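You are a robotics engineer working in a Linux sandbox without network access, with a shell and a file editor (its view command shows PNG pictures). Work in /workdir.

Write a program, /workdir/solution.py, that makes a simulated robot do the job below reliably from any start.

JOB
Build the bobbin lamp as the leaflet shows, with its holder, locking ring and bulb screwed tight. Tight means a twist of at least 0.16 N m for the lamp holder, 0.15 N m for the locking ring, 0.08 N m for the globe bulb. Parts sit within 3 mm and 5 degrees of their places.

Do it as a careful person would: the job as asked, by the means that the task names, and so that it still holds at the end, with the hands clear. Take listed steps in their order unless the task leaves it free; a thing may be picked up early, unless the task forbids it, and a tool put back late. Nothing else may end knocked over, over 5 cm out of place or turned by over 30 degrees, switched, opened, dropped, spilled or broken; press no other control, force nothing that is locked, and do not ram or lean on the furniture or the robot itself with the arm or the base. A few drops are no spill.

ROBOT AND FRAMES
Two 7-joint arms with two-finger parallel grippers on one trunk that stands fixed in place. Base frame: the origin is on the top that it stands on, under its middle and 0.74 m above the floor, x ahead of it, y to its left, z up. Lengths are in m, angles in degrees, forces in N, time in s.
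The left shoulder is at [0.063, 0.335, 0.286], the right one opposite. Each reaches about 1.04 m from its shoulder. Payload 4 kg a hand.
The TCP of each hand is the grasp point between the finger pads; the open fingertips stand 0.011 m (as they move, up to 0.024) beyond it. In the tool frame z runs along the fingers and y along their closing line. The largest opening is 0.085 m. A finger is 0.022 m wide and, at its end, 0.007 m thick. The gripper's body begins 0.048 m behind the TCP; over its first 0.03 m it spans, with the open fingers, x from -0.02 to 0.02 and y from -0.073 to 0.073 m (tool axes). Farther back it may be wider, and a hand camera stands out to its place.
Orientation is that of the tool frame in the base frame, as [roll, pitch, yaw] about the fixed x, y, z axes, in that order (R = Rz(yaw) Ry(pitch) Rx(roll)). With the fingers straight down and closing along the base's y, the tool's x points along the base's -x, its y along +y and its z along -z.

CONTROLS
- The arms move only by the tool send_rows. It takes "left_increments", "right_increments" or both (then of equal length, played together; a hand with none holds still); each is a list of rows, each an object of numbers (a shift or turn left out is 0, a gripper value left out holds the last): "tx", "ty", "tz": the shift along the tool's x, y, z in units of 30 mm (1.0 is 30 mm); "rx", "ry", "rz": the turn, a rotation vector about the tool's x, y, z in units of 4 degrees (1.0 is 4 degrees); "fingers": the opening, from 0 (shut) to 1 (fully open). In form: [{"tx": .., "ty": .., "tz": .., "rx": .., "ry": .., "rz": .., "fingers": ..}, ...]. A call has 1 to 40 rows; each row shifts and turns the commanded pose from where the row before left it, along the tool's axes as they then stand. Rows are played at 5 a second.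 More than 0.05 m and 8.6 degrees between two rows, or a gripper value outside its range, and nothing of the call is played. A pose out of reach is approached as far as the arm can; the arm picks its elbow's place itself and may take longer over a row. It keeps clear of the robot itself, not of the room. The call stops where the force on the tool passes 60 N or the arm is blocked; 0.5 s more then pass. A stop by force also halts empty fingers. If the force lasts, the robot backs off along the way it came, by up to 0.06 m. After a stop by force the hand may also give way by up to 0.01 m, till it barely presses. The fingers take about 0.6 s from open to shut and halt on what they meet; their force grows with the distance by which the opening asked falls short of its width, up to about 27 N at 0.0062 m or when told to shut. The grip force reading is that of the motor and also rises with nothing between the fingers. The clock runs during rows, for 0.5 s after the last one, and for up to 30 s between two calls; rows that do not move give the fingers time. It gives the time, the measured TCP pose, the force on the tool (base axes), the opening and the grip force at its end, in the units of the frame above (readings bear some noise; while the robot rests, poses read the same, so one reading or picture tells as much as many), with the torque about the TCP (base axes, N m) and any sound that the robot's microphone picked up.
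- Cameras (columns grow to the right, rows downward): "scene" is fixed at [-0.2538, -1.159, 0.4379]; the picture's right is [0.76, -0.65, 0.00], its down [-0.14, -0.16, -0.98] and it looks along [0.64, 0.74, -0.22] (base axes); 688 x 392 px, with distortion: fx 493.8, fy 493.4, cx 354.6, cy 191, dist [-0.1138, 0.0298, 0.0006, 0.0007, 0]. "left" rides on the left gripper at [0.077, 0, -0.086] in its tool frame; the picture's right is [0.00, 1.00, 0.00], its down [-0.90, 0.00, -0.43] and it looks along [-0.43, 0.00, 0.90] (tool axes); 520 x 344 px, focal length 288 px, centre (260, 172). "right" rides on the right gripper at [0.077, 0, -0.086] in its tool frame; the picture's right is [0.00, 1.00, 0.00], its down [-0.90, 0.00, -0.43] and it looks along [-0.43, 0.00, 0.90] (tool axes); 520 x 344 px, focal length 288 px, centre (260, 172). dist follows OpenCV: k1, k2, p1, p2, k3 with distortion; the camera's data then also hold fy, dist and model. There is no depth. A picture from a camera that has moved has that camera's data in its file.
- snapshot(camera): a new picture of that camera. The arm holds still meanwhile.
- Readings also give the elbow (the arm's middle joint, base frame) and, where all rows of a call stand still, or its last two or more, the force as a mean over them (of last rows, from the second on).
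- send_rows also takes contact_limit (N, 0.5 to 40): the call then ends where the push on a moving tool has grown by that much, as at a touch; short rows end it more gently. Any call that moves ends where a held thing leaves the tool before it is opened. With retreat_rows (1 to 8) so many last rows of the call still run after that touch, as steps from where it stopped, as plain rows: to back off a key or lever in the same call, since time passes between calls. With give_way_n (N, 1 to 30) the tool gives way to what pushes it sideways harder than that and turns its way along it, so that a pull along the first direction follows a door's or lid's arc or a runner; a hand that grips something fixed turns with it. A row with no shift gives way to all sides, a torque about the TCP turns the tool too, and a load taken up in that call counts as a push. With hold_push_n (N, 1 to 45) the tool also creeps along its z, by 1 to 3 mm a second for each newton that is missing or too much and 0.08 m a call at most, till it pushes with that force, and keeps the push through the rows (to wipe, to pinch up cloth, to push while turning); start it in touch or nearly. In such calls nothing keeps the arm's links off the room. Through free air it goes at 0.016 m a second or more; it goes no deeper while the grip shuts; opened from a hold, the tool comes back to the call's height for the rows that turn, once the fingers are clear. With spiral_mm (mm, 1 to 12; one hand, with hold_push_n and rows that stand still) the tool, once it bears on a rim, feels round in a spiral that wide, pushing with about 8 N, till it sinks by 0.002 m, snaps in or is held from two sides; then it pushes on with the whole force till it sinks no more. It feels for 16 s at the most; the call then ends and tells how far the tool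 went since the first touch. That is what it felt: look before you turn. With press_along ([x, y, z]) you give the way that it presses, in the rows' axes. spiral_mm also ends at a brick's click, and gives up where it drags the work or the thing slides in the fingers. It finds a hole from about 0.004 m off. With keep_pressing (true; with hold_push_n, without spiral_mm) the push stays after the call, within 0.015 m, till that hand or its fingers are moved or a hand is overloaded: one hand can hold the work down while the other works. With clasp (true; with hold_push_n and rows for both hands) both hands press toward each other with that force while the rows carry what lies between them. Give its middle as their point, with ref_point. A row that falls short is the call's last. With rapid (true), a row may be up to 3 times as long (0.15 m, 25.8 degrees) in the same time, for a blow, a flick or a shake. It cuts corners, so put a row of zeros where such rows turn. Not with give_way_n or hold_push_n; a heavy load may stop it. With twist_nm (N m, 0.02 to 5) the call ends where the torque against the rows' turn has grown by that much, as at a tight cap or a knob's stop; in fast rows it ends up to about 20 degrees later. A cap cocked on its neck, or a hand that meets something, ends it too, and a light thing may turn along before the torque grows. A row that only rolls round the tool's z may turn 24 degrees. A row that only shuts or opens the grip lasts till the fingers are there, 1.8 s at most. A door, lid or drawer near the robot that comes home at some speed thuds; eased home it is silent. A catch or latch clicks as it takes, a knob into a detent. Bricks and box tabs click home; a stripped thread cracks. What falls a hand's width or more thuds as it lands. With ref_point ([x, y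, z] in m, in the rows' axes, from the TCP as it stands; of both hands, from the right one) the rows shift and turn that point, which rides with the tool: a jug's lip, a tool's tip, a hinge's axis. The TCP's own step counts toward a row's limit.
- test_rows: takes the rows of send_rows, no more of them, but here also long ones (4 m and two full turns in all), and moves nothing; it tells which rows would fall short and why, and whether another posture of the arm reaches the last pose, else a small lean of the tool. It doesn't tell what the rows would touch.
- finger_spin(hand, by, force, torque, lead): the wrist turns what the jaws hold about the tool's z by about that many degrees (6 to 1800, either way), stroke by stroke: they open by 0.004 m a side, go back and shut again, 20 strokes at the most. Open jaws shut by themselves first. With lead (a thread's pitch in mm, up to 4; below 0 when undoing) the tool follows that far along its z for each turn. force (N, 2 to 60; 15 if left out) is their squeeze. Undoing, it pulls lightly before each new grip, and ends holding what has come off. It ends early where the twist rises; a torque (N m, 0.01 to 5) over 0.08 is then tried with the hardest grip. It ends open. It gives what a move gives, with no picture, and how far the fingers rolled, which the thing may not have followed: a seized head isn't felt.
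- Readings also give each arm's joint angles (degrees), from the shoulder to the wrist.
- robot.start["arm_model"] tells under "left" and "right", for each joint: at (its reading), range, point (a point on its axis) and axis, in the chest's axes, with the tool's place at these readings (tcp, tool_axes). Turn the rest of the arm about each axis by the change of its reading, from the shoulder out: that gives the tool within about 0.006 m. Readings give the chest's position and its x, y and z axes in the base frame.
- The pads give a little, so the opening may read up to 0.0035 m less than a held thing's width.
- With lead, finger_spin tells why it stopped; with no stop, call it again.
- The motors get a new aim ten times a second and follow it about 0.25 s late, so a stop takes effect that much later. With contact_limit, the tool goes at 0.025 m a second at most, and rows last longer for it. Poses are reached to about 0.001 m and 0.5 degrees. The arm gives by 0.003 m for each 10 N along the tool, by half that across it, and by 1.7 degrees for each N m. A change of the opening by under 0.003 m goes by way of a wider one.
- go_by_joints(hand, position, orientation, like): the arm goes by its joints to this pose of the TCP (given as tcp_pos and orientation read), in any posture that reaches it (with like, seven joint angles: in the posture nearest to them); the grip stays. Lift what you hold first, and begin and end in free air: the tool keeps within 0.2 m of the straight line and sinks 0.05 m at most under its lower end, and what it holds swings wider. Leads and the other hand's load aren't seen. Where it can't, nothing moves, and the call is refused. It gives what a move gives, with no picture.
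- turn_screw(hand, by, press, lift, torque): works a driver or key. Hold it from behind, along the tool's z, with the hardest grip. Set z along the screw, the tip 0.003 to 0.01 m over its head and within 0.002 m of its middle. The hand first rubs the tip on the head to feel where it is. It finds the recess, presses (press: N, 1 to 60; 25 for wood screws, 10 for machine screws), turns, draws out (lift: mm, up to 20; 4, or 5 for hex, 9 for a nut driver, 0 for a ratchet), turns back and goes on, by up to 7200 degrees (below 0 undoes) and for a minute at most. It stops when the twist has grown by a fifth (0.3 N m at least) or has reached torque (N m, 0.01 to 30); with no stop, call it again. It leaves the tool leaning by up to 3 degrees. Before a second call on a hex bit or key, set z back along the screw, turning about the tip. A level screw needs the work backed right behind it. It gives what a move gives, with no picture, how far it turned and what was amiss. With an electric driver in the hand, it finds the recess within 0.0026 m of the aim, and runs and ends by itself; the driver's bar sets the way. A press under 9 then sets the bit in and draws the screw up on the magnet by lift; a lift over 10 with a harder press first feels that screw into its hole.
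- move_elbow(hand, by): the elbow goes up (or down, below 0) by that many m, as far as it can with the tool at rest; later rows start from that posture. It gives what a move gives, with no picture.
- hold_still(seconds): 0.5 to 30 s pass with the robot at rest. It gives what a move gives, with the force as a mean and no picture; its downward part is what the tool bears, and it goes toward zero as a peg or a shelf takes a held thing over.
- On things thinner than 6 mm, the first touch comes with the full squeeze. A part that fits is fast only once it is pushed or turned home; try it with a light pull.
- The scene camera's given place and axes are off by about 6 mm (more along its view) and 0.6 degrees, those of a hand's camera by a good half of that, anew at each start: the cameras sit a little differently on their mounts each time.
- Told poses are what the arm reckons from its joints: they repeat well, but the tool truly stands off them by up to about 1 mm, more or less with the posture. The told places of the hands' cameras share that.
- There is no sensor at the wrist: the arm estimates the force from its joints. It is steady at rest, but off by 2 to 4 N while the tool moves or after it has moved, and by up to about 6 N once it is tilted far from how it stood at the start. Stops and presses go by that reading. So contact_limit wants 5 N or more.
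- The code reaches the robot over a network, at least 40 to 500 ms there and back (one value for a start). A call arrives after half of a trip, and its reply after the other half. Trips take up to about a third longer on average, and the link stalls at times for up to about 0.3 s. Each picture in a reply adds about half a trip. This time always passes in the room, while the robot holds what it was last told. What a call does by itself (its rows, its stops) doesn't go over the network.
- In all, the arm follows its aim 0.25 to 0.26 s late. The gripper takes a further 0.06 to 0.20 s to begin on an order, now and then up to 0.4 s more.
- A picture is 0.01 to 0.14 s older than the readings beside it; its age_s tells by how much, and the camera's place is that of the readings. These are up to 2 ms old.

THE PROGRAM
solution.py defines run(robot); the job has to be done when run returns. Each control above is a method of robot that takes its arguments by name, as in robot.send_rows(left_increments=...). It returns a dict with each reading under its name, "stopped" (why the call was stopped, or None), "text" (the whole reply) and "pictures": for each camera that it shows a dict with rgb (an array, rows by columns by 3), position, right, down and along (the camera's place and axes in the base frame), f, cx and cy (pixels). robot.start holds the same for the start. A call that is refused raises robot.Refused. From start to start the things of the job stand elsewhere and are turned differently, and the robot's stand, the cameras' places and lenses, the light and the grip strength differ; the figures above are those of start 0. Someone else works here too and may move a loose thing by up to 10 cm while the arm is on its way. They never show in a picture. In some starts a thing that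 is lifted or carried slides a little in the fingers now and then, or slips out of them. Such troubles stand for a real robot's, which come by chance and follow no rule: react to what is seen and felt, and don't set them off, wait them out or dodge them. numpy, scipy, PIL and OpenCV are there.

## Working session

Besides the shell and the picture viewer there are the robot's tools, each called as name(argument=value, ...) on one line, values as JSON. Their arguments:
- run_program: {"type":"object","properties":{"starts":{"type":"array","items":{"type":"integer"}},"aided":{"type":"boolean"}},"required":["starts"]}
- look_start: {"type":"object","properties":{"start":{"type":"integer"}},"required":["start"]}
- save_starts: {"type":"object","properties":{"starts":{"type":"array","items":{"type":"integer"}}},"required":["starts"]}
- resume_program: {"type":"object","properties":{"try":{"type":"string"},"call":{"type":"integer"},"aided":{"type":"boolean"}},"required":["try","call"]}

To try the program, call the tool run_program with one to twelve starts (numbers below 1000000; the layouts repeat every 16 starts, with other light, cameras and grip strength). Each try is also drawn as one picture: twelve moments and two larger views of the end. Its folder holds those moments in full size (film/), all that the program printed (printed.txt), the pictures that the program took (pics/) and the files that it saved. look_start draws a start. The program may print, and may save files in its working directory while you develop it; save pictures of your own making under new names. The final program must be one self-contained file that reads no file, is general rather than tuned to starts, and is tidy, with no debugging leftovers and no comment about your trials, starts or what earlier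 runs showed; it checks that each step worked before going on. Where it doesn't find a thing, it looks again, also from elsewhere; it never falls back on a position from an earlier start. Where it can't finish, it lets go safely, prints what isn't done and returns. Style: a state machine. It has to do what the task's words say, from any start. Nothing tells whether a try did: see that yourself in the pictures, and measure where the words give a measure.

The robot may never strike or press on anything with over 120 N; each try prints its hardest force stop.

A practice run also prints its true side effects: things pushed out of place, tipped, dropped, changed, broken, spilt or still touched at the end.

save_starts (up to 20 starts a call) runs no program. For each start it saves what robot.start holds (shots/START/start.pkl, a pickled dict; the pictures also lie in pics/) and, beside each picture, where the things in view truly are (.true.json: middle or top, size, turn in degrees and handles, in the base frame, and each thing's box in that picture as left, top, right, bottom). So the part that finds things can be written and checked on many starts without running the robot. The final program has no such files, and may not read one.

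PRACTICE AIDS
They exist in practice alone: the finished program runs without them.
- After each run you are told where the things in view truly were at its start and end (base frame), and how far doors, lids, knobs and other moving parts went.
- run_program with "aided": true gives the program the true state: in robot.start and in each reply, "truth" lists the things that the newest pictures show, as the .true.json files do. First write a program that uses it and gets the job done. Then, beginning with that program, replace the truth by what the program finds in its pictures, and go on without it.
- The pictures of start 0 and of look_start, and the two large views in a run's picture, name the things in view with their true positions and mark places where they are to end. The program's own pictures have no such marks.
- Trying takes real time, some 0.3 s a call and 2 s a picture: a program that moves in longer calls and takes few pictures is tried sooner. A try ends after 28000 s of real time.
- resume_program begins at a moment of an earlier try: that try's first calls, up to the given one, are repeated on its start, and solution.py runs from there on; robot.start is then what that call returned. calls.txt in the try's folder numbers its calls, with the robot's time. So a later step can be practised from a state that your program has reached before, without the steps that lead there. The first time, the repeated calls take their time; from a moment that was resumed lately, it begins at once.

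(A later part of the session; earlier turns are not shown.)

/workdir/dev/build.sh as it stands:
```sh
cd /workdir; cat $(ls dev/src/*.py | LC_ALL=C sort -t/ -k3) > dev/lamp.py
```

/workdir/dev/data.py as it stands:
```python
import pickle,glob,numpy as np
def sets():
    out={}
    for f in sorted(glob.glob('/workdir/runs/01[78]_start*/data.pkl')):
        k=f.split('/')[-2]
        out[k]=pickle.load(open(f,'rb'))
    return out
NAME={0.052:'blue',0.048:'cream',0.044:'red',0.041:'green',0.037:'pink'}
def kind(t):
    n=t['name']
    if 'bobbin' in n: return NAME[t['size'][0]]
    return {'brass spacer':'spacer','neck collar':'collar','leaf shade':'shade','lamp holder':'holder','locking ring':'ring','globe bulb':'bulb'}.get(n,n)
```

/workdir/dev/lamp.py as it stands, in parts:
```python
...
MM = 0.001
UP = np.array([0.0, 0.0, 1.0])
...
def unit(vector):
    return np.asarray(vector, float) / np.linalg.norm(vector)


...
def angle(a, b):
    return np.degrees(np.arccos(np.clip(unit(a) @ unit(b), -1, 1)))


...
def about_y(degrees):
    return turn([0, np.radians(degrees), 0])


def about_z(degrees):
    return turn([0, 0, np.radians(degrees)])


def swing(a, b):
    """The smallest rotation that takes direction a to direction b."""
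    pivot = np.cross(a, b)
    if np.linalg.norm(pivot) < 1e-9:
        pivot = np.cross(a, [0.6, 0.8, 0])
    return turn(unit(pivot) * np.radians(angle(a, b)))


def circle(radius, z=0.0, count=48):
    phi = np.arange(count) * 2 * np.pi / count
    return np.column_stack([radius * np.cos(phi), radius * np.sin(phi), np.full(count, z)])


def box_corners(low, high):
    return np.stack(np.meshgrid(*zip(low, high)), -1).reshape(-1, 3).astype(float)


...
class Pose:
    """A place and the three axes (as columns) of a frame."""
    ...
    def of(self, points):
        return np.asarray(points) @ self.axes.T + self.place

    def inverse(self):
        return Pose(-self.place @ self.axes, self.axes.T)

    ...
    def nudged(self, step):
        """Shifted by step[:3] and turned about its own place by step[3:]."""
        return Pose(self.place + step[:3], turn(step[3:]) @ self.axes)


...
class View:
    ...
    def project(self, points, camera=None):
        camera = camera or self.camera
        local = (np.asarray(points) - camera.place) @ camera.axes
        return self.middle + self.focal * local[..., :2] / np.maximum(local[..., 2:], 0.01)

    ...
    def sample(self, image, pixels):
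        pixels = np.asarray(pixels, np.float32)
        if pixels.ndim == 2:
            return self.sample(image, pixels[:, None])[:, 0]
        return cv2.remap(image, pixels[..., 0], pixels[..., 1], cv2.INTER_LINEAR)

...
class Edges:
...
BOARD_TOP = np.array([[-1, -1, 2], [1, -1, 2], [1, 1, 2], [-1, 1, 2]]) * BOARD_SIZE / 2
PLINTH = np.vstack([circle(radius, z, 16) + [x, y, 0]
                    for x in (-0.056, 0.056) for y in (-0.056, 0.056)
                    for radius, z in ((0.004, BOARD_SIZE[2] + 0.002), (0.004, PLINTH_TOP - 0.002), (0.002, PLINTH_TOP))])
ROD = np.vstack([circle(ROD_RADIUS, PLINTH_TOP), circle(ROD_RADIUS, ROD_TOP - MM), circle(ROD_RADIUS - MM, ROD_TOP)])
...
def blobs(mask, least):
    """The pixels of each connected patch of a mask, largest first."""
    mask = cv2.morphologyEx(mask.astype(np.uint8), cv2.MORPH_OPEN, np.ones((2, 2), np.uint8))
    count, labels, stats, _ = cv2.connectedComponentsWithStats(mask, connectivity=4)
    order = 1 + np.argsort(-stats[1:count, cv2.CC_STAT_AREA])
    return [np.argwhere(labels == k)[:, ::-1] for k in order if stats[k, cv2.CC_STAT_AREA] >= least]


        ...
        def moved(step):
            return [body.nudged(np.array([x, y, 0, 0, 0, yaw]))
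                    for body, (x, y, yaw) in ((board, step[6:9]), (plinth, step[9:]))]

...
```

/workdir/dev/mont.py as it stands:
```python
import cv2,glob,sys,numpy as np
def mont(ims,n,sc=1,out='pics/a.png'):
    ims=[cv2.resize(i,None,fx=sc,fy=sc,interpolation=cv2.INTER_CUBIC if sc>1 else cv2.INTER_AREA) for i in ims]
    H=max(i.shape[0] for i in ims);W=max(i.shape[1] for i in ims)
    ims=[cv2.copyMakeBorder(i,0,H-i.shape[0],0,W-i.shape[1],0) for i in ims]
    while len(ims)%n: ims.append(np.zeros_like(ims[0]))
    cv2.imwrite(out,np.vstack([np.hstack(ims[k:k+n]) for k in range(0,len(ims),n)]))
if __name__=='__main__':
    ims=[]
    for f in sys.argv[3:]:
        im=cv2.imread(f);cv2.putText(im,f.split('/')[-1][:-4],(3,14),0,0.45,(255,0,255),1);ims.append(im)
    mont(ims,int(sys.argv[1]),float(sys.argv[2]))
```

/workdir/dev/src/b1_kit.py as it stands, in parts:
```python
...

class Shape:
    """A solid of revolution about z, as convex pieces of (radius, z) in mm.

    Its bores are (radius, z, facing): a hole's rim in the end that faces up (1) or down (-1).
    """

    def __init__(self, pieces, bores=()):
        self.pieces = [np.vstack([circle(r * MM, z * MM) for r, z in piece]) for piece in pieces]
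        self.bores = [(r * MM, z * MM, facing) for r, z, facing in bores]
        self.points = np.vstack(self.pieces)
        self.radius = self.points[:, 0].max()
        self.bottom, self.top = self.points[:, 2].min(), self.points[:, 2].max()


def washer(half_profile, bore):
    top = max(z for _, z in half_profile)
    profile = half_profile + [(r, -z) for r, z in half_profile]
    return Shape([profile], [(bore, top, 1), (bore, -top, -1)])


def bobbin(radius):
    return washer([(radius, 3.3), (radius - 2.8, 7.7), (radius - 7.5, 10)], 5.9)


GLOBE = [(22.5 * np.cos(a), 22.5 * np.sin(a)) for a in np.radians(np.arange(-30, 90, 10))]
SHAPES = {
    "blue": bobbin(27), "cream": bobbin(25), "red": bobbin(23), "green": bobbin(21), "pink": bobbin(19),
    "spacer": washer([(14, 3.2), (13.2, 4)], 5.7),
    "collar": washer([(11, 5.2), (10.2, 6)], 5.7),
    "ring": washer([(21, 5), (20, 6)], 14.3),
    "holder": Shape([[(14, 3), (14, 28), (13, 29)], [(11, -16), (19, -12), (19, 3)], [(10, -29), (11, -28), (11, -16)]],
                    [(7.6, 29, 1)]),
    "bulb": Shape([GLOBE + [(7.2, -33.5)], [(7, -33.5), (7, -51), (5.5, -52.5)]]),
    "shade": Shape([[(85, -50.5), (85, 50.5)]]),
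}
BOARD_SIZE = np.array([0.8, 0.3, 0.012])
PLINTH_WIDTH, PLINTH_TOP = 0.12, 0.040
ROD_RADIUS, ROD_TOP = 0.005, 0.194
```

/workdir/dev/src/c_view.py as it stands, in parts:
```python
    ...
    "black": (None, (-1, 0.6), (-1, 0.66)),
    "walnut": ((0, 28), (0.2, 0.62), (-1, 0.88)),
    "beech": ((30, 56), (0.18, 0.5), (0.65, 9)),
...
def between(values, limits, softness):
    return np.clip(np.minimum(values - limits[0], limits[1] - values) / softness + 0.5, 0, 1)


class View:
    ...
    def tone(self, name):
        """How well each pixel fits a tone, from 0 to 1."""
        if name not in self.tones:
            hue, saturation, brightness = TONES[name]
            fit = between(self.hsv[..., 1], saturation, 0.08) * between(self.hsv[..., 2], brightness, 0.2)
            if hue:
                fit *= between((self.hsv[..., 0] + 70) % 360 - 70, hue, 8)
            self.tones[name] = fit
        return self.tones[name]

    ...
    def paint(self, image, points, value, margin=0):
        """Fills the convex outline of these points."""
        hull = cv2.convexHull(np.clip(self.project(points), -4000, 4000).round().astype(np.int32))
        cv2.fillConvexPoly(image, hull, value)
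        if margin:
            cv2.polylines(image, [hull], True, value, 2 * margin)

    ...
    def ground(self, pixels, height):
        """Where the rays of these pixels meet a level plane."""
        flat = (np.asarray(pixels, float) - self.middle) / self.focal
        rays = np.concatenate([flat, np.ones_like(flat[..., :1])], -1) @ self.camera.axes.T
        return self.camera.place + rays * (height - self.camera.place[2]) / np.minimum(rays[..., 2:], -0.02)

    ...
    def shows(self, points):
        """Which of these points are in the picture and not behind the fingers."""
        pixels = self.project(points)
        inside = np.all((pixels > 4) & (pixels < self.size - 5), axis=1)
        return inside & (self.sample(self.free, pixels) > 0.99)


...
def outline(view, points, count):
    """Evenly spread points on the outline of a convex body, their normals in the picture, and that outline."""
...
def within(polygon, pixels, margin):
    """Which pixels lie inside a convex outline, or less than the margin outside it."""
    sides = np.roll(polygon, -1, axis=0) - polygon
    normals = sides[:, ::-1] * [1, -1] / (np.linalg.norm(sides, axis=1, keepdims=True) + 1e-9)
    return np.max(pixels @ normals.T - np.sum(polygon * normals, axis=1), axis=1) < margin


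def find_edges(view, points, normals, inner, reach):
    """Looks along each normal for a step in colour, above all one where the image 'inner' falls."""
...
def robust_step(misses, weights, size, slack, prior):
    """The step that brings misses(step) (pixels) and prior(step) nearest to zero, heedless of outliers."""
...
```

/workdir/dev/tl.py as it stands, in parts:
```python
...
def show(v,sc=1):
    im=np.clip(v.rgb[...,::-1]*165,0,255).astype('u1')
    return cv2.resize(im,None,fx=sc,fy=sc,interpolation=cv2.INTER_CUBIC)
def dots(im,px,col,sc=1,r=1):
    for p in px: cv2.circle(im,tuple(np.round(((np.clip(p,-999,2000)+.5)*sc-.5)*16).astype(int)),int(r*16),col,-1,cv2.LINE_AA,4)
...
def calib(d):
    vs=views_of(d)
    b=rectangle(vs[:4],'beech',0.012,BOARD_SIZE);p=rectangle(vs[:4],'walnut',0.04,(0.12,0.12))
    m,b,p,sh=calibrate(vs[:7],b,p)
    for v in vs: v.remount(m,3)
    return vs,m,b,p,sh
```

View /workdir/pics/a.png

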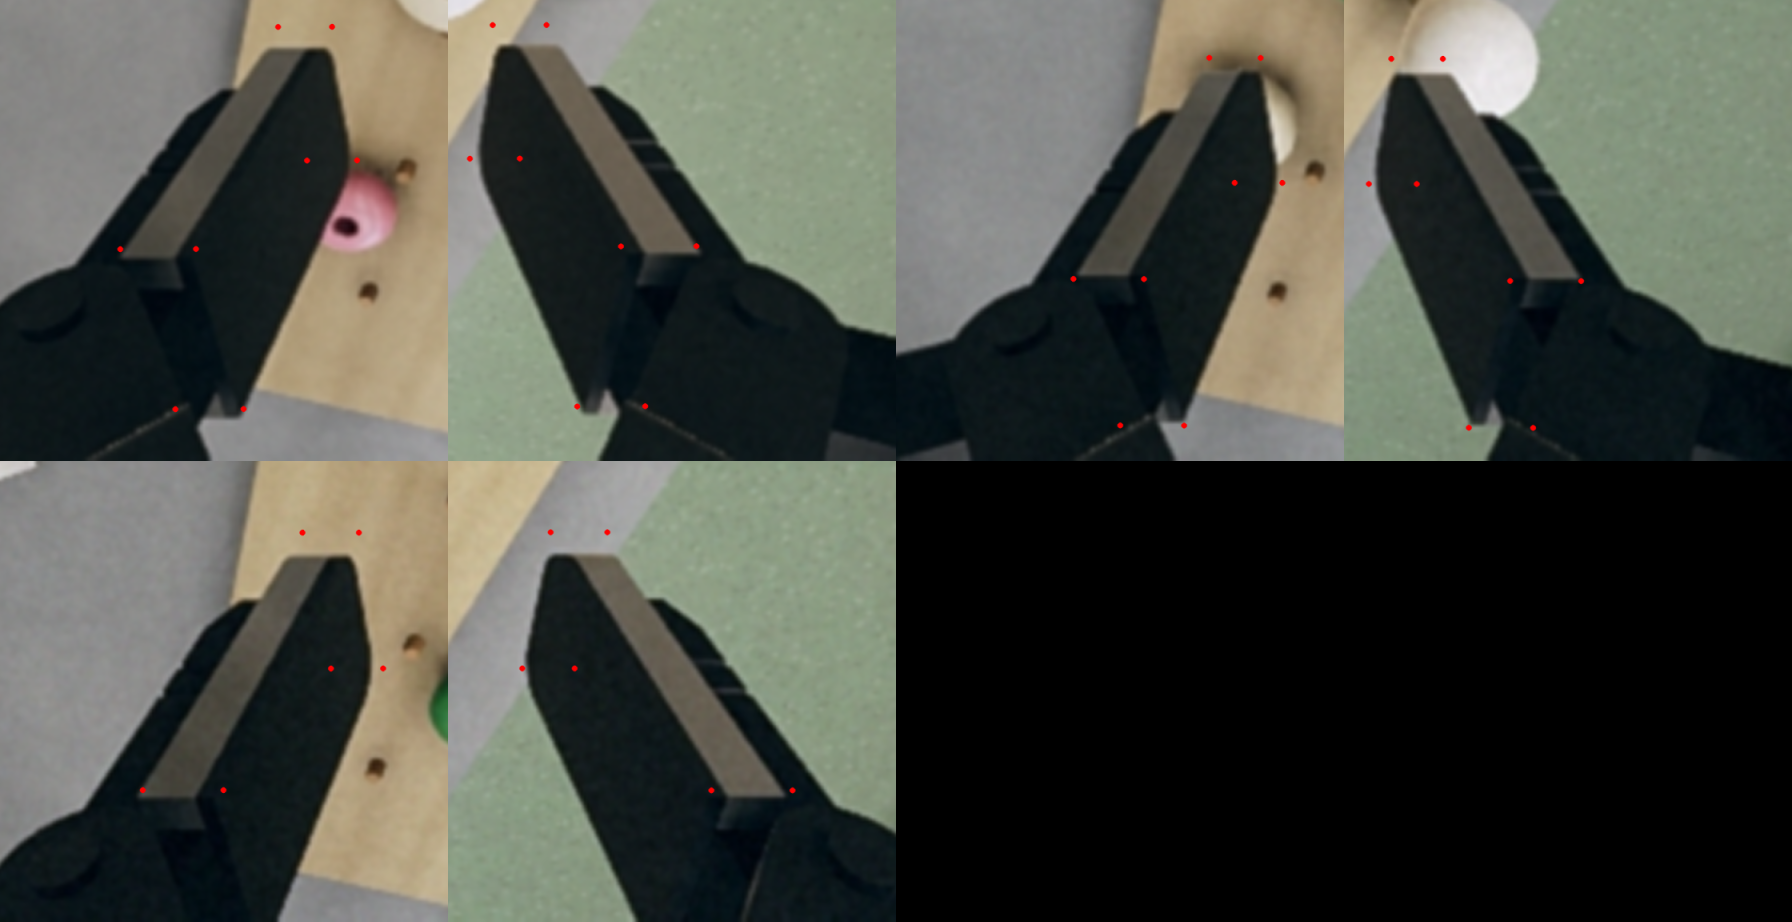

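```bash
cd /workdir && cat > dev/t3.py <<'E'
from tl import *
import warnings;warnings.simplefilter('ignore')
L=[]
sc=2.4
g=np.stack(np.meshgrid(np.arange(-410,410,1/sc),np.arange(160,-160,-1/sc)),-1)*1e-3
for k,d in sets().items():
    vs,m,b,p,sh=calib(d)
    P=b.of(np.dstack([g,np.full(g.shape[:2],0.020)]))
    for v in vs[:7]:
        px=v.project(P);c=v.sample(v.rgb,px);c[v.sample(v.free,px)<.99]=np.nan;L.append(c.astype('f2'))
    if len(L)>50:break
M=np.zeros(L[0].shape,'f4')
for r in range(0,M.shape[0],64): M[r:r+64]=np.nanmedian(np.array([l[r:r+64] for l in L],'f4'),0)
im=np.clip(np.nan_to_num(M)[...,::-1]*175,0,255).astype('u1').copy()
for x in range(-400,401,10):
    cv2.line(im,(int((x+410)*sc),0),(int((x+410)*sc),20 if x%50==0 else 8),(0,0,255))
    if x%50==0:cv2.putText(im,str(x),(int((x+410)*sc)-10,34),0,.4,(0,0,255))
for y in range(-150,151,10):
    cv2.line(im,(0,int((160-y)*sc)),(20 if y%50==0 else 8,int((160-y)*sc)),(0,0,255))
cv2.imwrite('pics/a.png',im)
E
python dev/t3.py
```

```text
(no output)
```

View /workdir/pics/a.png

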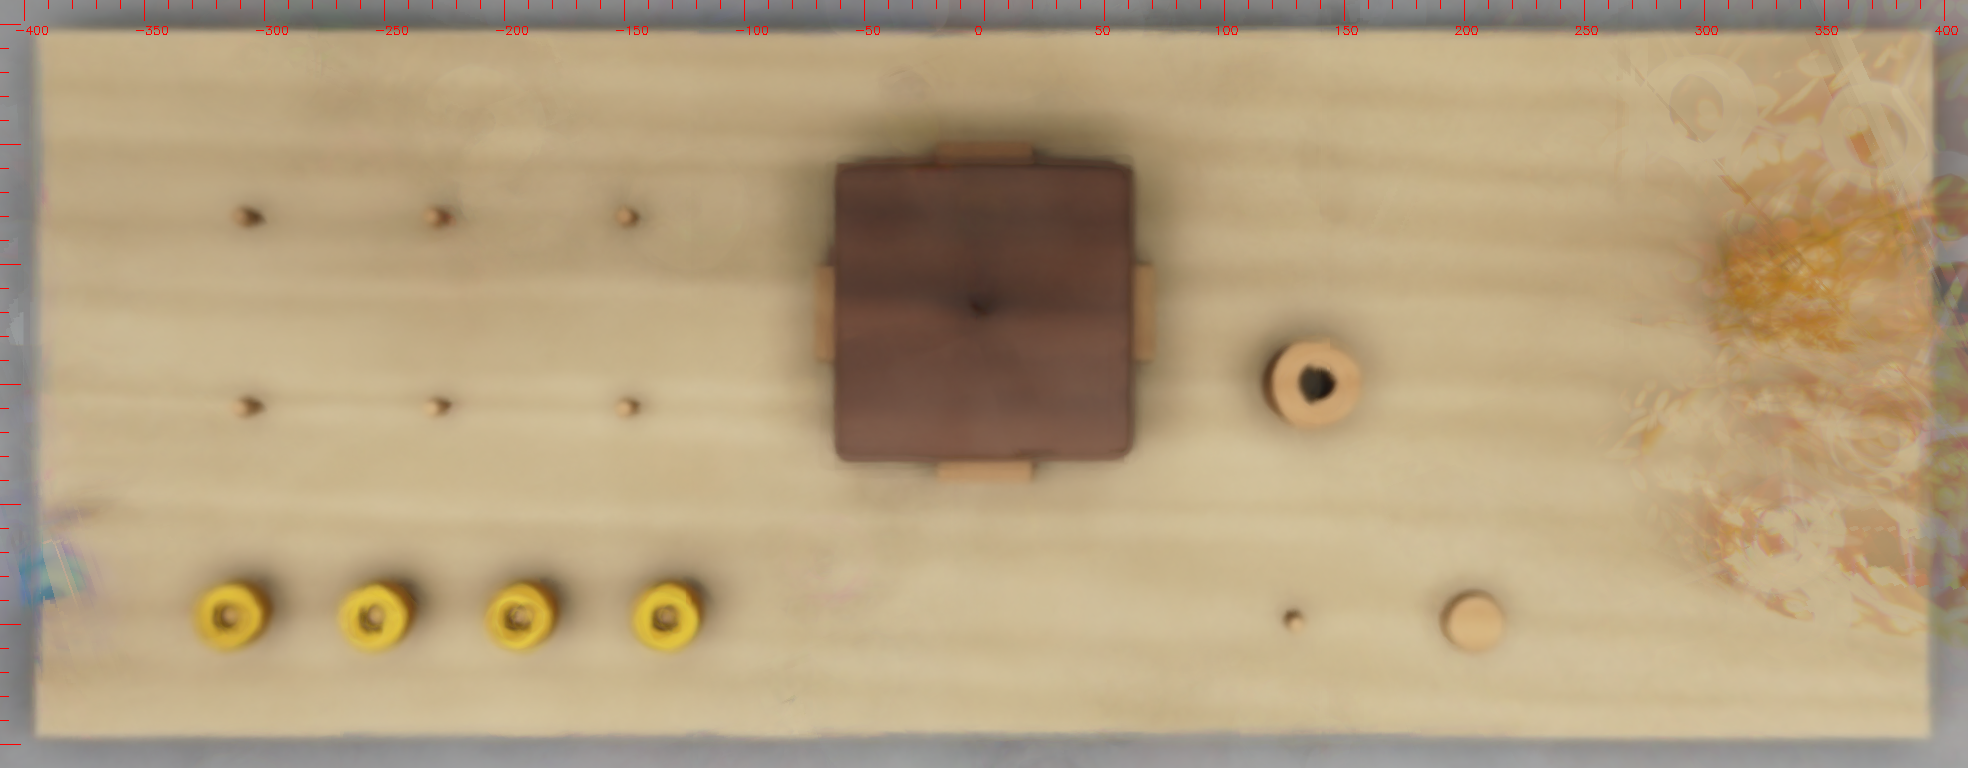

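```bash
cd /workdir && cat > dev/src/e_scene.py <<'E'


# ---------------------------------------------------------------- the bench as a height map

# What is fixed on the board, in its own frame: x, y, radius and the height of the top, in mm.
FITTINGS = ([(x, y, 4, 21) for x in (-310, -230, -150) for y in (70, -10)]
            + [(x, -95, radius, top) for x in (-310, -250, -190, -130) for radius, top in ((9, 20), (3.5, 27))]
            + [(130, -100, 4, 21), (205, -100, 12.5, 19), (135, 0, 18, 30)])
CLEATS = [box_corners((-0.07, -0.02, 0), (0.07, 0.02, 0.02)), box_corners((-0.02, -0.07, 0), (0.02, 0.07, 0.02))]
LEAFLET_WIDTH, LEAFLET_DEPTH, LEAFLET_TOP = 0.42, 0.135, 0.265


class Relief:
    """The height of what stands on the table, in cells of a millimetre."""
    CORNER, CELLS = np.array([-0.1, -0.7]), (1200, 1400)

    def __init__(self, heights=None):
        self.heights = np.zeros(self.CELLS, np.float32) if heights is None else heights.copy()

    def add(self, points, margin=0.0, top=None):
        """Raises the convex footprint of these points, widened by the margin, to their top."""
        cells = np.round((points[:, :2] - self.CORNER) / MM).astype(np.int32)
        grow = int(round(margin / MM))
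        low = np.maximum(cells.min(axis=0) - grow, 0)
        high = np.maximum(cells.max(axis=0) + grow + 1, 0)
        window = self.heights[low[1]:high[1], low[0]:high[0]]
        if window.size:
            patch, hull = np.zeros(window.shape, np.uint8), cv2.convexHull(cells - low)
            cv2.fillConvexPoly(patch, hull, 1)
            cv2.polylines(patch, [hull], True, 1, max(1, 2 * grow))
            np.maximum(window, patch * np.float32(points[:, 2].max() if top is None else top), out=window)

    def at(self, points):
        cells = np.round((np.asarray(points)[..., :2] - self.CORNER) / MM).astype(int)
        return self.heights[np.clip(cells[..., 1], 0, self.CELLS[0] - 1), np.clip(cells[..., 0], 0, self.CELLS[1] - 1)]

    def gap(self, points):
        """How far these points could go down before one of them touches."""
        return np.min(points[..., 2] - self.at(points), axis=-1)


def find_leaflet(views):
    """The corners of the leaning leaflet, from the line where its paper meets the table, or None."""
    border = []
    for view in views:
        paper = cv2.morphologyEx(np.uint8(view.tone("white") > 0.5), cv2.MORPH_CLOSE, np.ones((5, 5), np.uint8))
        for line in cv2.findContours(paper, cv2.RETR_EXTERNAL, cv2.CHAIN_APPROX_NONE)[0]:
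            if cv2.contourArea(line) > 1500:
                points = view.ground(line[:, 0], 0.0)
                border.append(points[view.shows(points) & (points[:, 0] > 0.15) & (points[:, 1] > -0.1)])
    border = np.vstack(border + [np.zeros((0, 3))])
    if len(border) < 100:
        return None
    best = []
    for yaw in np.arange(-45, 45, 0.5):
        local = border @ about_z(yaw)
        for share in (3, 10, 20):
            near = local[abs(local[:, 1] - np.percentile(local[:, 1], share)) < 0.003]
            if len(near) > len(best):
                best, axes = near, about_z(yaw)
    (first, last), foot = np.percentile(best[:, 0], [0.5, 99.5]), np.median(best[:, 1])
    unseen = max(0.0, LEAFLET_WIDTH - (last - first))
    return np.array([(x, foot + back, top) for x in (first - unseen, last + unseen)
                     for back, top in ((0, 0), (LEAFLET_DEPTH, LEAFLET_TOP))]) @ axes.T


class Bench:
    """Board, plinth and leaflet as they were found."""

    def __init__(self, board, plinth, leaflet):
        self.board, self.plinth, self.leaflet = board, plinth, leaflet
        self.ground = self.relief(0.0)
        self.fixed = self.relief(0.0015)
        self.fixed.add(plinth.of(ROD), 0.002)
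        if leaflet is not None:
            feet, tops = leaflet[0::2], leaflet[1::2]
            for share in np.linspace(0, 1, 60):
                self.fixed.add(np.vstack([feet + share * (tops - feet), 2 * tops - feet]), 0.006, share * LEAFLET_TOP + 0.008)

    def relief(self, margin):
        relief = Relief()
        relief.add(self.board.of(BOARD_TOP), margin)
        for x, y, radius, top in np.array(FITTINGS) * MM:
            relief.add(self.board.of(circle(radius, top, 16) + [x, y, 0]), margin)
        for body in CLEATS + [PLINTH]:
            relief.add(self.plinth.of(body), margin)
        return relief

    def resting(self, kind, pose):
        """The height of a part that rests on the bench at this place and lean."""
        shape = SHAPES[kind]
        return pose.place[2] - self.ground.gap(pose.of(shape.skin))

    def clear_of_print(self, view):
        """The part of a view in which neither the fingers nor the leaflet's pictures could pass for a part."""
        mask = view.free.copy()
        if self.leaflet is not None:
            sheet = np.vstack([np.linspace(*self.leaflet[k:k + 2], 30) for k in (0, 2)])
            ahead = sheet[view.camera.inverse().of(sheet)[:, 2] > 0.03]
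            if len(ahead):
                view.paint(mask, ahead, 0, 2)
        return mask
E
cat > dev/src/f_parts.py <<'E'


# ---------------------------------------------------------------- finding parts

@dataclass
class Sighting:
    kind: str
    pose: Pose
    score: float
    view: View


def part_edges(view, kind, pose, reach):
    """The edges of a part's outline and those of the bore that faces the camera."""
    shape = SHAPES[kind]
    hulls = [outline(view, pose.of(piece), 48) for piece in shape.pieces]
    outer = []
    for (points, normals, own), tone in zip(hulls, shape.tones):
        bare = np.ones(len(points), bool)
        for _, _, other in hulls:
            if other is not own:
                bare &= ~within(other, view.project(points), 1)
        if tone and bare.any():
            outer.append(find_edges(view, points[bare], normals[bare], view.tone(tone), reach))
    inner = []
    for radius, z, facing in shape.bores:
        if facing * pose.z @ unit(view.camera.place - pose.of([0, 0, z])) > 0.35:
            points, normals, _ = outline(view, pose.of(circle(radius, z)), 24)
            inner.append(find_edges(view, points, normals, view.tone("dim"), reach))
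    return outer, inner


def fit_part(views, kind, pose, prior, reaches):
    """Moves a part's pose onto its edges in the views; prior(pose) gives what else should be near zero."""
    for reach in reaches:
        found = [(view, edges) for view in views for group in part_edges(view, kind, pose, reach) for edges in group]
        if not found:
            break

        def misses(step):
            shift = pose.nudged(step) * pose.inverse()
            return np.concatenate([edges.misses(view.project(shift.of(edges.points))) for view, edges in found])

        weights = np.concatenate([edges.weights for _, edges in found])
        pose = pose.nudged(robust_step(misses, weights, 6, 0.6 * reach,
                                       lambda step: np.r_[prior(pose.nudged(step)), step[:3] * 50, step[3:] * 3]))
    return pose


def support(view, group):
    """The share of the visible points that have an edge where it should be, and the share that is visible."""
    seen = np.concatenate([view.shows(edges.points) for edges in group] + [np.zeros(0, bool)])
    met = sum(edges.weights @ np.exp(-0.5 * edges.misses(view.project(edges.points)) ** 2) for edges in group)
    return met / max(1, seen.sum()), seen.mean() if seen.size else 0.0


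def rate(view, kind, pose):
    """How well a part at this pose explains the picture, from 0 to 1."""
    shape = SHAPES[kind]
    outer, inner = part_edges(view, kind, pose, 2)
    score, visible = support(view, outer)
    bore, bore_visible = support(view, inner)
    body = np.zeros(view.free.shape, np.uint8)
    for piece, tone in zip(shape.pieces, shape.tones):
        if tone == shape.tones[0]:
            view.paint(body, pose.of(piece), 1)
    body = cv2.erode(body, np.ones((3, 3), np.uint8))
    for radius, z, facing in shape.bores:
        if facing * pose.z @ (view.camera.place - pose.place) > 0:
            view.paint(body, pose.of(circle(radius, z)), 0, 1)
    inside = (body > 0) & (view.free > 0)
    fill = view.tone(shape.tones[0])[inside].mean() if inside.any() else 0.0
    return score * fill * min(1, visible / 0.6) * (0.4 + 0.6 * bore if bore_visible > 0.3 else 0.8)


def rest_prior(bench, kind, pose):
    """Holds a pose to the height at which it would rest on the bench."""
    height = bench.resting(kind, pose)
    return lambda moved: [(moved.place[2] - height) / 0.003]


def leans(kind):
    """The directions of a part's axis from which a fit starts."""
    tilts = {"holder": (90, 180), "bulb": (105,), "shade": ()}.get(kind, (40,))
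    return [UP] + [about_z(heading) @ about_y(tilt) @ UP
                   for tilt in tilts for heading in range(0, 360, 45 if tilt < 180 else 360)]


def settle(view, bench, kind, pose, reaches):
    """Fits a part that lies on the bench, starting from a rough pose."""
    for reach in reaches:
        pose = fit_part([view], kind, pose, rest_prior(bench, kind, pose), [reach])
    return Sighting(kind, pose, rate(view, kind, pose), view)


def on_ray(view, bench, kind, pixel, axis):
    """The pose of a part with this axis that rests on the bench and has its middle at this pixel."""
    axes = swing(UP, axis)
    middle = axes @ SHAPES[kind].middle
    height = 0.03
    for _ in range(2):
        pose = Pose(view.ground(pixel, height) - middle, axes)
        height = bench.resting(kind, pose) + middle[2]
    return Pose(view.ground(pixel, height) - middle, axes)


def sightings(view, bench, kind):
    """Fits the part to each patch of its colour that has about its size."""
    shape = SHAPES[kind]
    mask = view.tone(shape.tones[0]) * bench.clear_of_print(view) > 0.5
    if kind == "shade":
        mask = cv2.morphologyEx(np.uint8(mask), cv2.MORPH_CLOSE, np.ones((5, 5), np.uint8))
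    found = []
    for patch in blobs(mask, 30):
        hull = cv2.convexHull(patch.astype(np.float32))
        pixel = np.array(cv2.minAreaRect(hull)[0])
        pose = on_ray(view, bench, kind, pixel, UP)
        radius = view.focal * shape.radius / max(0.03, view.camera.inverse().of(pose.place)[2])
        if not (on_table(pose.place) and 0.3 < cv2.contourArea(hull) / (np.pi * radius ** 2) < 3.2):
            continue
        wide = int(np.clip(radius / 4, 3, 12))
        tried = [settle(view, bench, kind, pose, (wide, wide, 3, 2))]
        if tried[0].score < 0.75:
            tried += [settle(view, bench, kind, on_ray(view, bench, kind, pixel, axis), (wide, wide, 3, 2))
                      for axis in leans(kind)[1:]]
        best = max(tried, key=lambda sighting: sighting.score)
        found.append(settle(view, bench, kind, best.pose, (3, 2, 2)))
    return found


def on_table(place):
    return 0.12 < place[0] < 1.15 and -0.42 < place[1] < 0.3
E
python - <<'E'
import re
s=open('dev/src/b1_kit.py').read()
a=s.index('class Shape');b=s.index('BOARD_SIZE')
s=s[:a]+'''class Shape:
    """A solid of revolution about z.

    Its pieces are convex: a tone and corners (radius, z) in mm. Its bores are (radius, z, facing):
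    the rim of a hole in the end that faces up (1) or down (-1).
    """

    def __init__(self, pieces, bores=()):
        self.tones = [tone for tone, _ in pieces]
        self.pieces = [np.vstack([circle(r * MM, z * MM) for r, z in corners]) for _, corners in pieces]
        self.bores = [(r * MM, z * MM, facing) for r, z, facing in bores]
        self.skin = np.vstack(self.pieces)
        self.radius = self.skin[:, 0].max()
        self.bottom, self.top = self.skin[:, 2].min(), self.skin[:, 2].max()
        main = np.vstack([piece for piece, tone in zip(self.pieces, self.tones) if tone == self.tones[0]])
        self.middle = UP * (main[:, 2].min() + main[:, 2].max()) / 2


def washer(tone, upper_corners, bore):
    top = max(z for _, z in upper_corners)
    return Shape([(tone, upper_corners + [(r, -z) for r, z in upper_corners])], [(bore, top, 1), (bore, -top, -1)])


def bobbin(tone, radius):
    return washer(tone, [(radius, 3.3), (radius - 2.8, 7.7), (radius - 7.5, 10)], 5.9)


GLOBE = [(22.5 * np.cos(a), 22.5 * np.sin(a)) for a in np.radians(np.arange(-30, 90, 10))]
SHAPES = {
    "blue": bobbin("blue", 27),
    "cream": bobbin("cream", 25),
    "red": bobbin("red", 23),
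    "green": bobbin("green", 21),
    "pink": bobbin("pink", 19),
    "spacer": washer("brass", [(14, 3.2), (13.2, 4)], 5.7),
    "collar": washer("black", [(11, 5.2), (10.2, 6)], 5.7),
    "ring": washer("black", [(21, 5), (20, 6)], 14.3),
    "holder": Shape([("white", [(14, 3), (14, 28), (13, 29)]), ("white", [(11, -16), (19, -12), (19, 3)]),
                     ("brass", [(10, -29), (11, -28), (11, -16)])], [(7.6, 29, 1), (5.5, -29, -1)]),
    "bulb": Shape([("white", GLOBE + [(7.2, -33.5)]), (None, [(7, -33.5), (7, -51), (5.5, -52.5)])]),
    "shade": Shape([("orange", [(85, -50.5), (85, 50.5)])]),
}
'''+s[b:]
open('dev/src/b1_kit.py','w').write(s)
s=open('dev/src/c_view.py').read()
s=s.replace('''    "walnut"''','''    "dim": (None, (-1, 2), (-9, 0.7)),
    "walnut"''')
s=s.replace("between(self.hsv[..., 2], brightness, 0.2)","between(self.hsv[..., 2], brightness, 1.4 if name == \"dim\" else 0.2)")
open('dev/src/c_view.py','w').write(s)
E
sh dev/build.sh
cat > dev/t4.py <<'E'
from tl import *
import time
for k,d in sets().items():
    if len(sys.argv)>1 and k[-2:] not in sys.argv[1:] or (k[:3]=='018' and '34' not in k): continue
    vs,m,b,p,sh=calib(d);lf=find_leaflet(vs[:7]);B=Bench(b,p,lf)
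    T={}
    for e in d:
        for t in e['truth']: T[kind(t),tuple(t['centre'])]=t
    print(k,'leaflet',lf[0::2,:2].ravel().round(3),[(t['centre'],t['yaw']) for t in T.values() if 'leaflet' in t['name']])
    t0=time.time();ims=[show(v,2) for v in vs[:4]]
    for kd in SHAPES:
        good={};bad=[]
        for i,v in enumerate(vs[:4]):
            for s in sightings(v,B,kd):
                c=s.pose.of([0,0,-0.015 if kd=='bulb' else 0])
                t=min([t for (n,_),t in T.items() if n==kd],key=lambda t:np.linalg.norm(c-t['centre']))
                e=(c-t['centre'])*1e3;tl=angle(s.pose.z,UP)
                if np.linalg.norm(e)<12: good.setdefault(tuple(t['centre']),[]).append('%d:%.2f(%.0f,%.0f,%.0f|%.0f/%d)'%(i,s.score,*e,tl,t['tilt']))
                elif s.score>.12: bad.append('%d:%.2f@%.2f,%.2f'%(i,s.score,*c[:2]))
                if s.score>.25:
                    for g in part_edges(v,kd,s.pose,2):
                        for ed in g: dots(ims[i],v.project(ed.points),(255,0,255),2,.8)
        print(' ',kd.ljust(6),' ; '.join(' '.join(g) for g in good.values()) if kd!='spacer' else [max(float(x[2:6]) for x in g) for g in good.values()],'BAD' if bad else '',*bad)
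    print(' time',round(time.time()-t0,1));mont(ims,2,1)
E
python dev/t4.py 16 29
```

```text
017_start16 leaflet [0.387 0.083 0.814 0.095] []
  blue   1:0.81(-1,-1,-0|38/35) 3:0.89(-1,-1,1|36/35) 
  cream  0:0.67(-2,1,-1|2/0) 1:0.40(-3,-1,2|16/0) BAD 2:0.16@0.92,-0.25 3:0.15@0.92,-0.25
  red    0:0.75(-1,-1,-1|3/0) 1:0.79(-1,-1,1|4/0) 
  green  1:0.74(0,-2,-3|3/0) 2:0.76(-2,-2,-3|3/0) 3:0.70(0,-2,-3|1/0) 
  pink   0:0.75(-0,-0,2|55/53) 1:0.77(-1,-0,2|54/53) 
  spacer [0.86, 0.84, 0.88, 0.89] BAD 2:0.21@0.90,-0.02 2:0.15@0.96,0.02 3:0.23@0.58,-0.11
  collar 1:0.88(-0,-1,1|10/0) 3:0.76(-1,-2,0|4/0) BAD 0:0.23@0.33,-0.03 0:0.13@0.25,-0.03 1:0.12@0.66,0.07 1:0.14@0.64,-0.28 1:0.17@0.71,-0.19 3:0.19@0.56,-0.21 3:0.63@0.49,-0.03 3:0.30@0.67,-0.03
  ring   1:0.60(-1,-1,2|7/0) 3:0.53(-0,-0,4|14/0) BAD 0:0.15@0.43,-0.04 1:0.27@0.33,-0.03 1:0.17@0.47,-0.36 2:0.19@1.00,-0.08 2:0.23@0.82,-0.03 2:0.32@0.93,-0.02 3:0.35@0.87,-0.02 3:0.20@0.49,-0.35 3:0.20@0.56,-0.21
  holder 2:0.56(1,-2,-1|2/0) 3:0.51(2,-1,-1|4/0) BAD 0:0.36@0.28,-0.06 1:0.24@0.62,-0.04 1:0.31@0.29,-0.05 2:0.34@0.62,-0.04 2:0.34@0.94,-0.08 3:0.26@0.62,-0.03
  bulb   1:0.78(1,-1,2|7/0) 3:0.77(0,0,1|4/0) BAD 0:0.51@0.29,-0.05 1:0.24@0.27,-0.05 2:0.57@0.63,-0.03 2:0.33@0.91,-0.26 2:0.18@0.93,-0.09 3:0.26@0.93,-0.25
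  shade  2:0.34(1,1,-1|6/5) 
 time 3.5
017_start29 leaflet [0.442 0.064 0.855 0.14 ] []
  blue   0:0.90(-3,-0,-2|31/30) 
  cream  0:0.69(-1,1,0|7/0) 1:0.51(-3,1,-2|6/0) 3:0.52(-3,2,-2|4/0) BAD 1:0.21@0.53,-0.29 3:0.16@0.53,-0.28
  red    1:0.78(-1,-1,-2|35/33) 3:0.83(-1,-0,-1|36/33) 
  green  0:0.77(-1,1,-2|5/0) 1:0.79(-2,1,-1|3/0) 
  pink   0:0.64(-4,1,-2|3/0) 
  spacer [0.79, 0.85, 0.88, 0.88] BAD 1:0.37@0.52,0.03 2:0.23@0.91,-0.20 3:0.26@0.58,-0.11
  collar 1:0.88(-0,0,0|8/0) 3:0.80(-0,0,-1|1/0) BAD 0:0.19@0.19,-0.27 0:0.13@0.42,0.14 1:0.39@0.19,-0.27 1:0.20@0.20,-0.10 2:0.18@0.98,-0.27 3:0.25@0.92,-0.34 3:0.34@0.19,-0.26
  ring   1:0.56(-3,1,9|5/0) BAD 0:0.18@0.20,-0.26 1:0.19@0.53,0.03 1:0.15@0.63,-0.32 2:0.40@0.69,-0.15 2:0.50@0.90,-0.34 3:0.47@0.69,-0.15 3:0.32@0.92,-0.34 3:0.33@0.18,-0.27
  holder 1:0.65(-1,2,1|104/102) BAD 0:0.16@0.39,-0.11 1:0.27@0.54,-0.28 1:0.30@0.40,-0.11 2:0.45@0.90,-0.27 3:0.23@0.53,-0.27 3:0.35@0.40,-0.11 3:0.14@0.90,-0.27
  bulb   1:0.63(-6,-10,-3|35/0) 3:0.77(-2,1,-1|5/0) BAD 0:0.37@0.40,-0.11 1:0.29@0.52,0.06 1:0.23@0.39,-0.11 2:0.27@0.89,-0.27 3:0.38@0.40,-0.11 3:0.18@0.90,-0.26
  shade  2:0.35(0,1,-3|1/0) 
 time 3.2
```

View /workdir/pics/a.png

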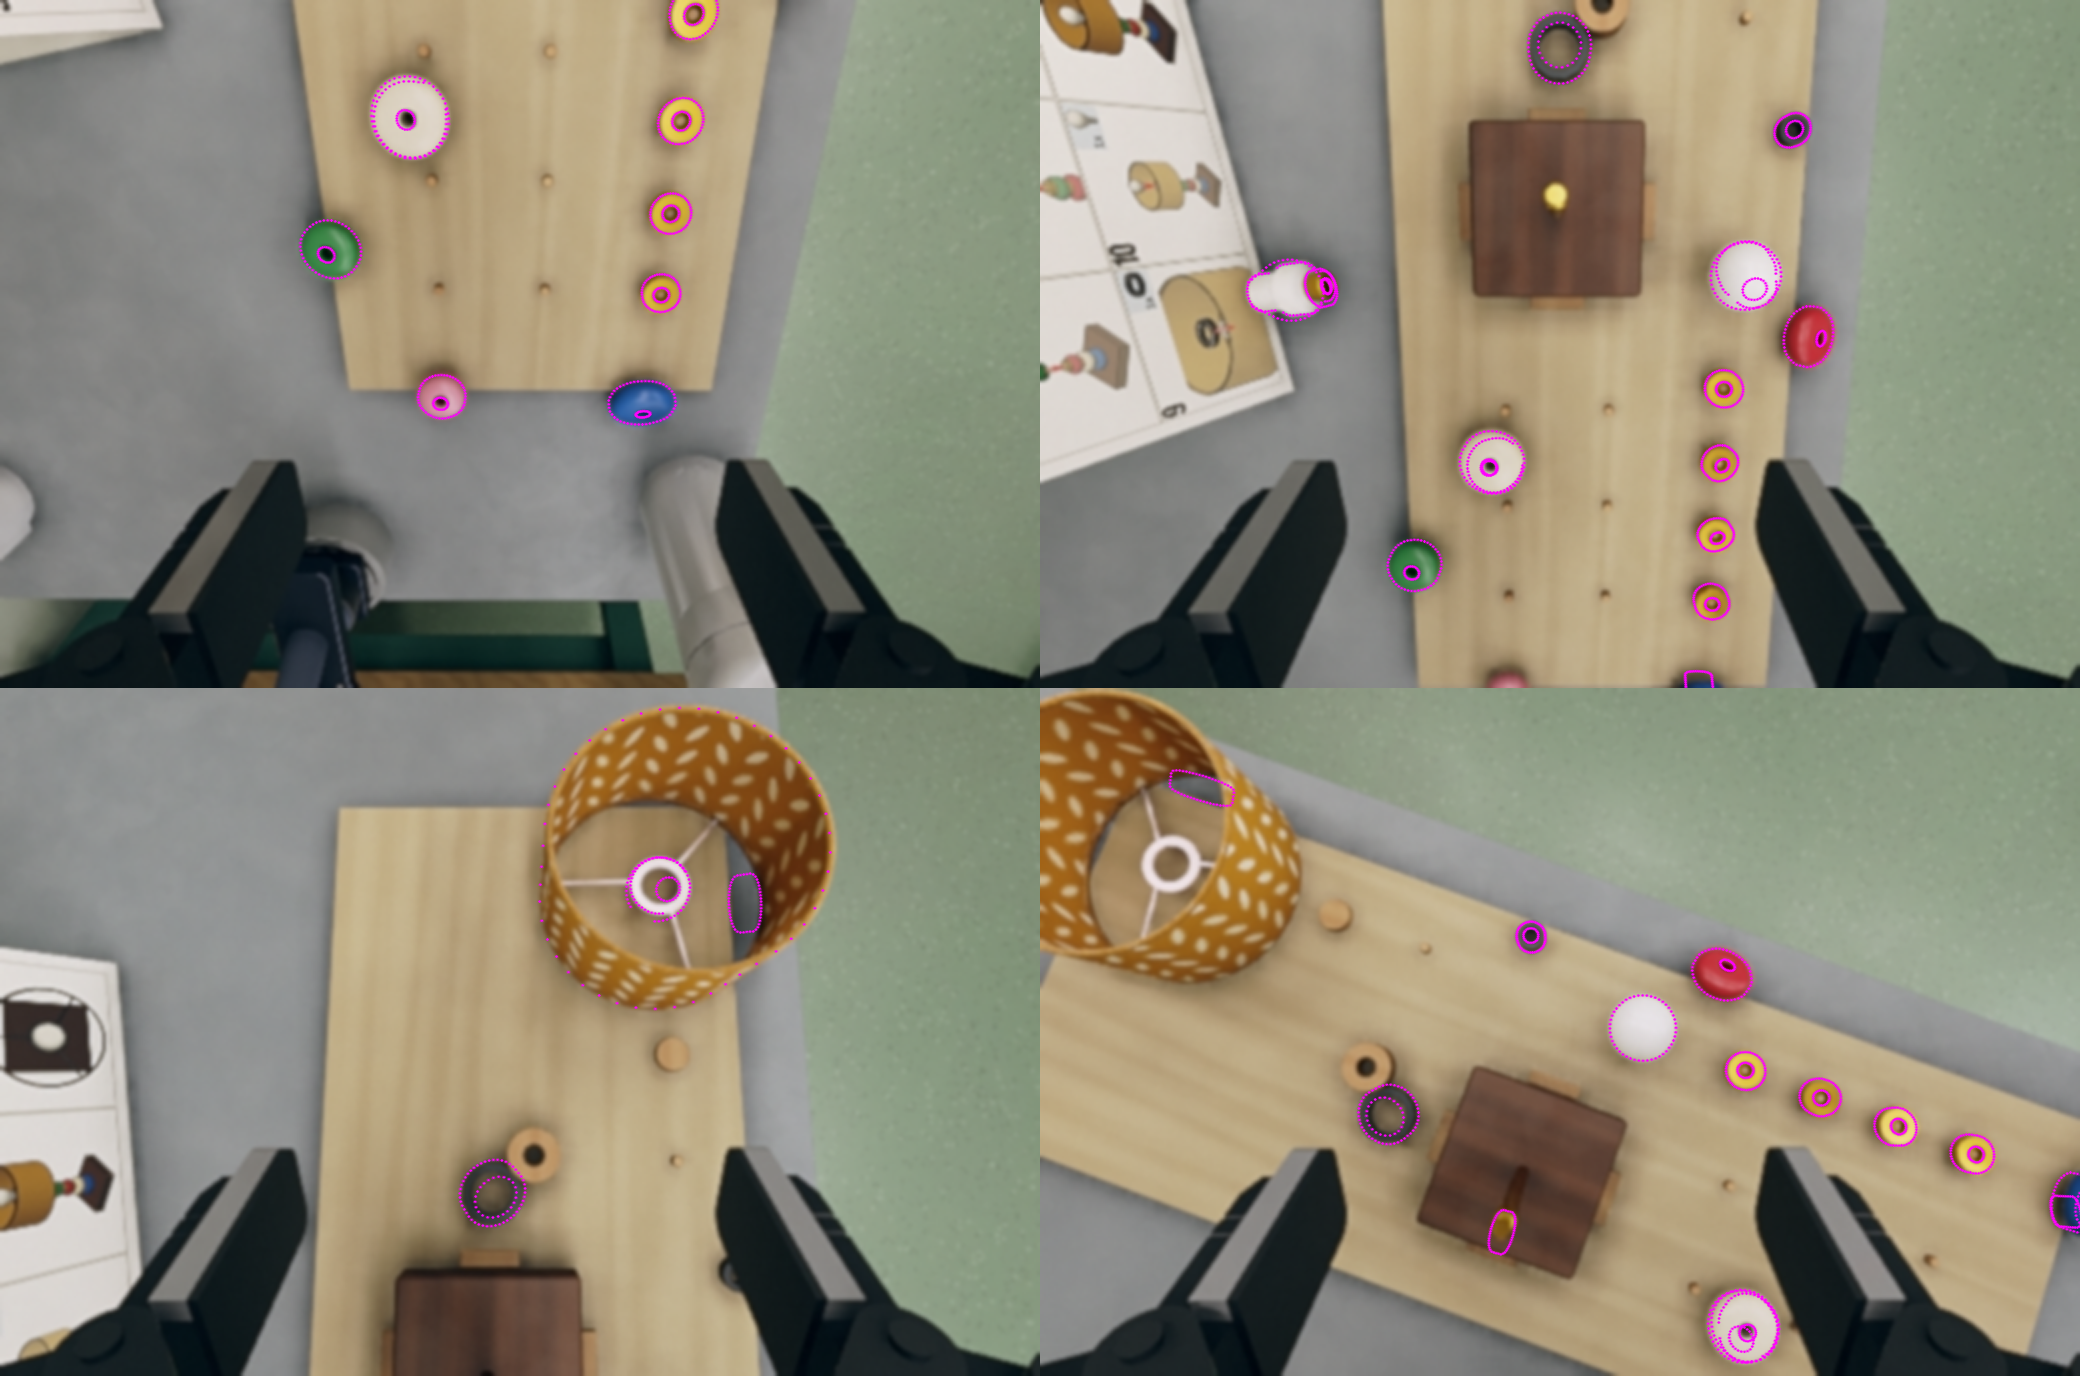

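```bash
cd /workdir && grep -h "^spin\|^down\|left the\|spiral\|heard" runs/01[0-6]_start5/printed.txt | cut -c1-520 | awk '{k=$1 $NF; if(!(k in s)){s[k]=1;print}}' | head -14; grep -h "^spin" runs/012_start5/printed.txt runs/013_start5/printed.txt runs/016_start5/printed.txt | cut -c1-420 | head -12
```

```text
down t 32.2 [ 0.5765 -0.1451  0.0632] [179.4, 35.1, 124.4] F [0.8, -0.6, 2.5] M [0.09, 0.47, 0.1] w 0.0537 21.7 q [40, 50, 3, 89, 44, 52, 55] []
down t 56.0 [ 0.5532 -0.1672  0.2206] [-179.8, 35.1, 149.5] F [0.1, -1.7, 2.1] M [0.28, 0.31, 0.03] w 0.0 18.0 q [67, 96, 141, 104, -87, 106, -175] ['right hand out of reach, approached as far as the arm can: row 2 (row 2: joint 7 at its end (1 is at the shoulder); short by 0.004 m and 1.0 degrees)']
STOP t 44.5 [ 0.449  -0.2762  0.2615] [179.9, 0.0, 89.7] F [0.3, -1.5, -0.5] M [0.09, 0.08, -0.05] w 0.0 16.8 q [6, 14, -2, 99, 0, 67, 82] ['heard: thud', 'stopped in row 6 (right hand): the held thing left the tool; the commanded pose is now the measured one']
down t 49.3 [ 0.5799 -0.1504  0.2179] [-179.9, -0.1, 70.0] F [-0.2, -2.0, 0.3] M [0.12, 0.06, 0.05] w 0.0 17.2 q [19, 37, 0, 71, 0, 72, 51] ["stopped in row 3 (right hand): the force on the tool changed by as much as was asked; the commanded pose now lies on the row's line, as far along as the tool got"]
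spin t 313.2 [ 0.5799 -0.151   0.2425] [-179.8, 0.3, -110.1] F [1.7, -1.2, -0.4] M [0.09, 0.28, 0.01] w 0.0411 0.0 q [34, 37, 28, 70, -17, 77, -117] ['fingers rolled: 720.0', 'strokes: 5']
spin t 352.9 [ 0.5801 -0.1515  0.2418] [-179.6, -0.2, -40.4] F [0.2, -2.1, 0.3] M [0.2, 0.11, 0.03] w 0.0408 0.1 q [24, 35, 10, 70, -6, 75, -55] ['fingers rolled: 330.0', 'strokes: 4', 'stopped: the twist at the wrist rose to the torque asked for']
spin t 313.2 [ 0.5799 -0.151   0.2425] [-179.8, 0.3, -110.1] F [1.7, -1.2, -0.4] M [0.09, 0.28, 0.01] w 0.0411 0.0 q [34, 37, 28, 70, -17, 77, -117] ['fingers rolled: 720.0', 'strokes: 5']
spin t 352.9 [ 0.5801 -0.1515  0.2418] [-179.6, -0.2, -40.4] F [0.2, -2.1, 0.3] M [0.2, 0.11, 0.03] w 0.0408 0.1 q [24, 35, 10, 70, -6, 75, -55] ['fingers rolled: 330.0', 'strokes: 4', 'stopped: the twist at the wrist rose to the torque asked for']
spin t 364.5 [ 0.58   -0.1515  0.2417] [-179.8, -0.2, -42.2] F [0.1, -0.7, -0.7] M [0.01, 0.05, 0.07] w 0.0408 0.1 q [24, 35, 10, 69, -6, 76, -57] ['fingers rolled: 1.0', 'strokes: 2', 'stopped: the twist at the wrist rose to the torque asked for']
spin t 376.1 [ 0.5802 -0.1515  0.2418] [-180.0, -0.1, -43.5] F [0.2, -1.4, -0.3] M [0.06, 0.16, 0.04] w 0.0408 0.0 q [25, 36, 11, 69, -6, 76, -58] ['fingers rolled: 1.0', 'strokes: 2', 'stopped: the twist at the wrist rose to the torque asked for']
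spin t 481.9 [ 0.5804 -0.1509  0.2464] [179.5, -0.3, -109.8] F [0.8, -1.8, 1.3] M [0.07, 0.28, 0.16] w 0.0627 0.0 q [33, 37, 28, 68, -16, 79, -117] ['fingers rolled: 720.0', 'strokes: 5']
spin t 493.9 [ 0.5806 -0.1507  0.2465] [179.6, -0.2, -115.4] F [2.2, -0.9, -0.4] M [0.02, 0.46, -0.03] w 0.0621 0.2 q [34, 37, 29, 68, -17, 79, -122] ['fingers rolled: 2.0', 'strokes: 2', 'stopped: the twist at the wrist rose to the torque asked for']
spin t 611.4 [ 0.5801 -0.1512  0.2918] [178.9, 0.5, -43.7] F [1.2, -2.6, -1.4] M [0.35, 0.41, 0.09] w 0.0636 0.0 q [24, 35, 10, 60, -6, 86, -59] ['fingers rolled: 681.0', 'strokes: 6', 'stopped: the twist at the wrist rose to the torque asked for']
```

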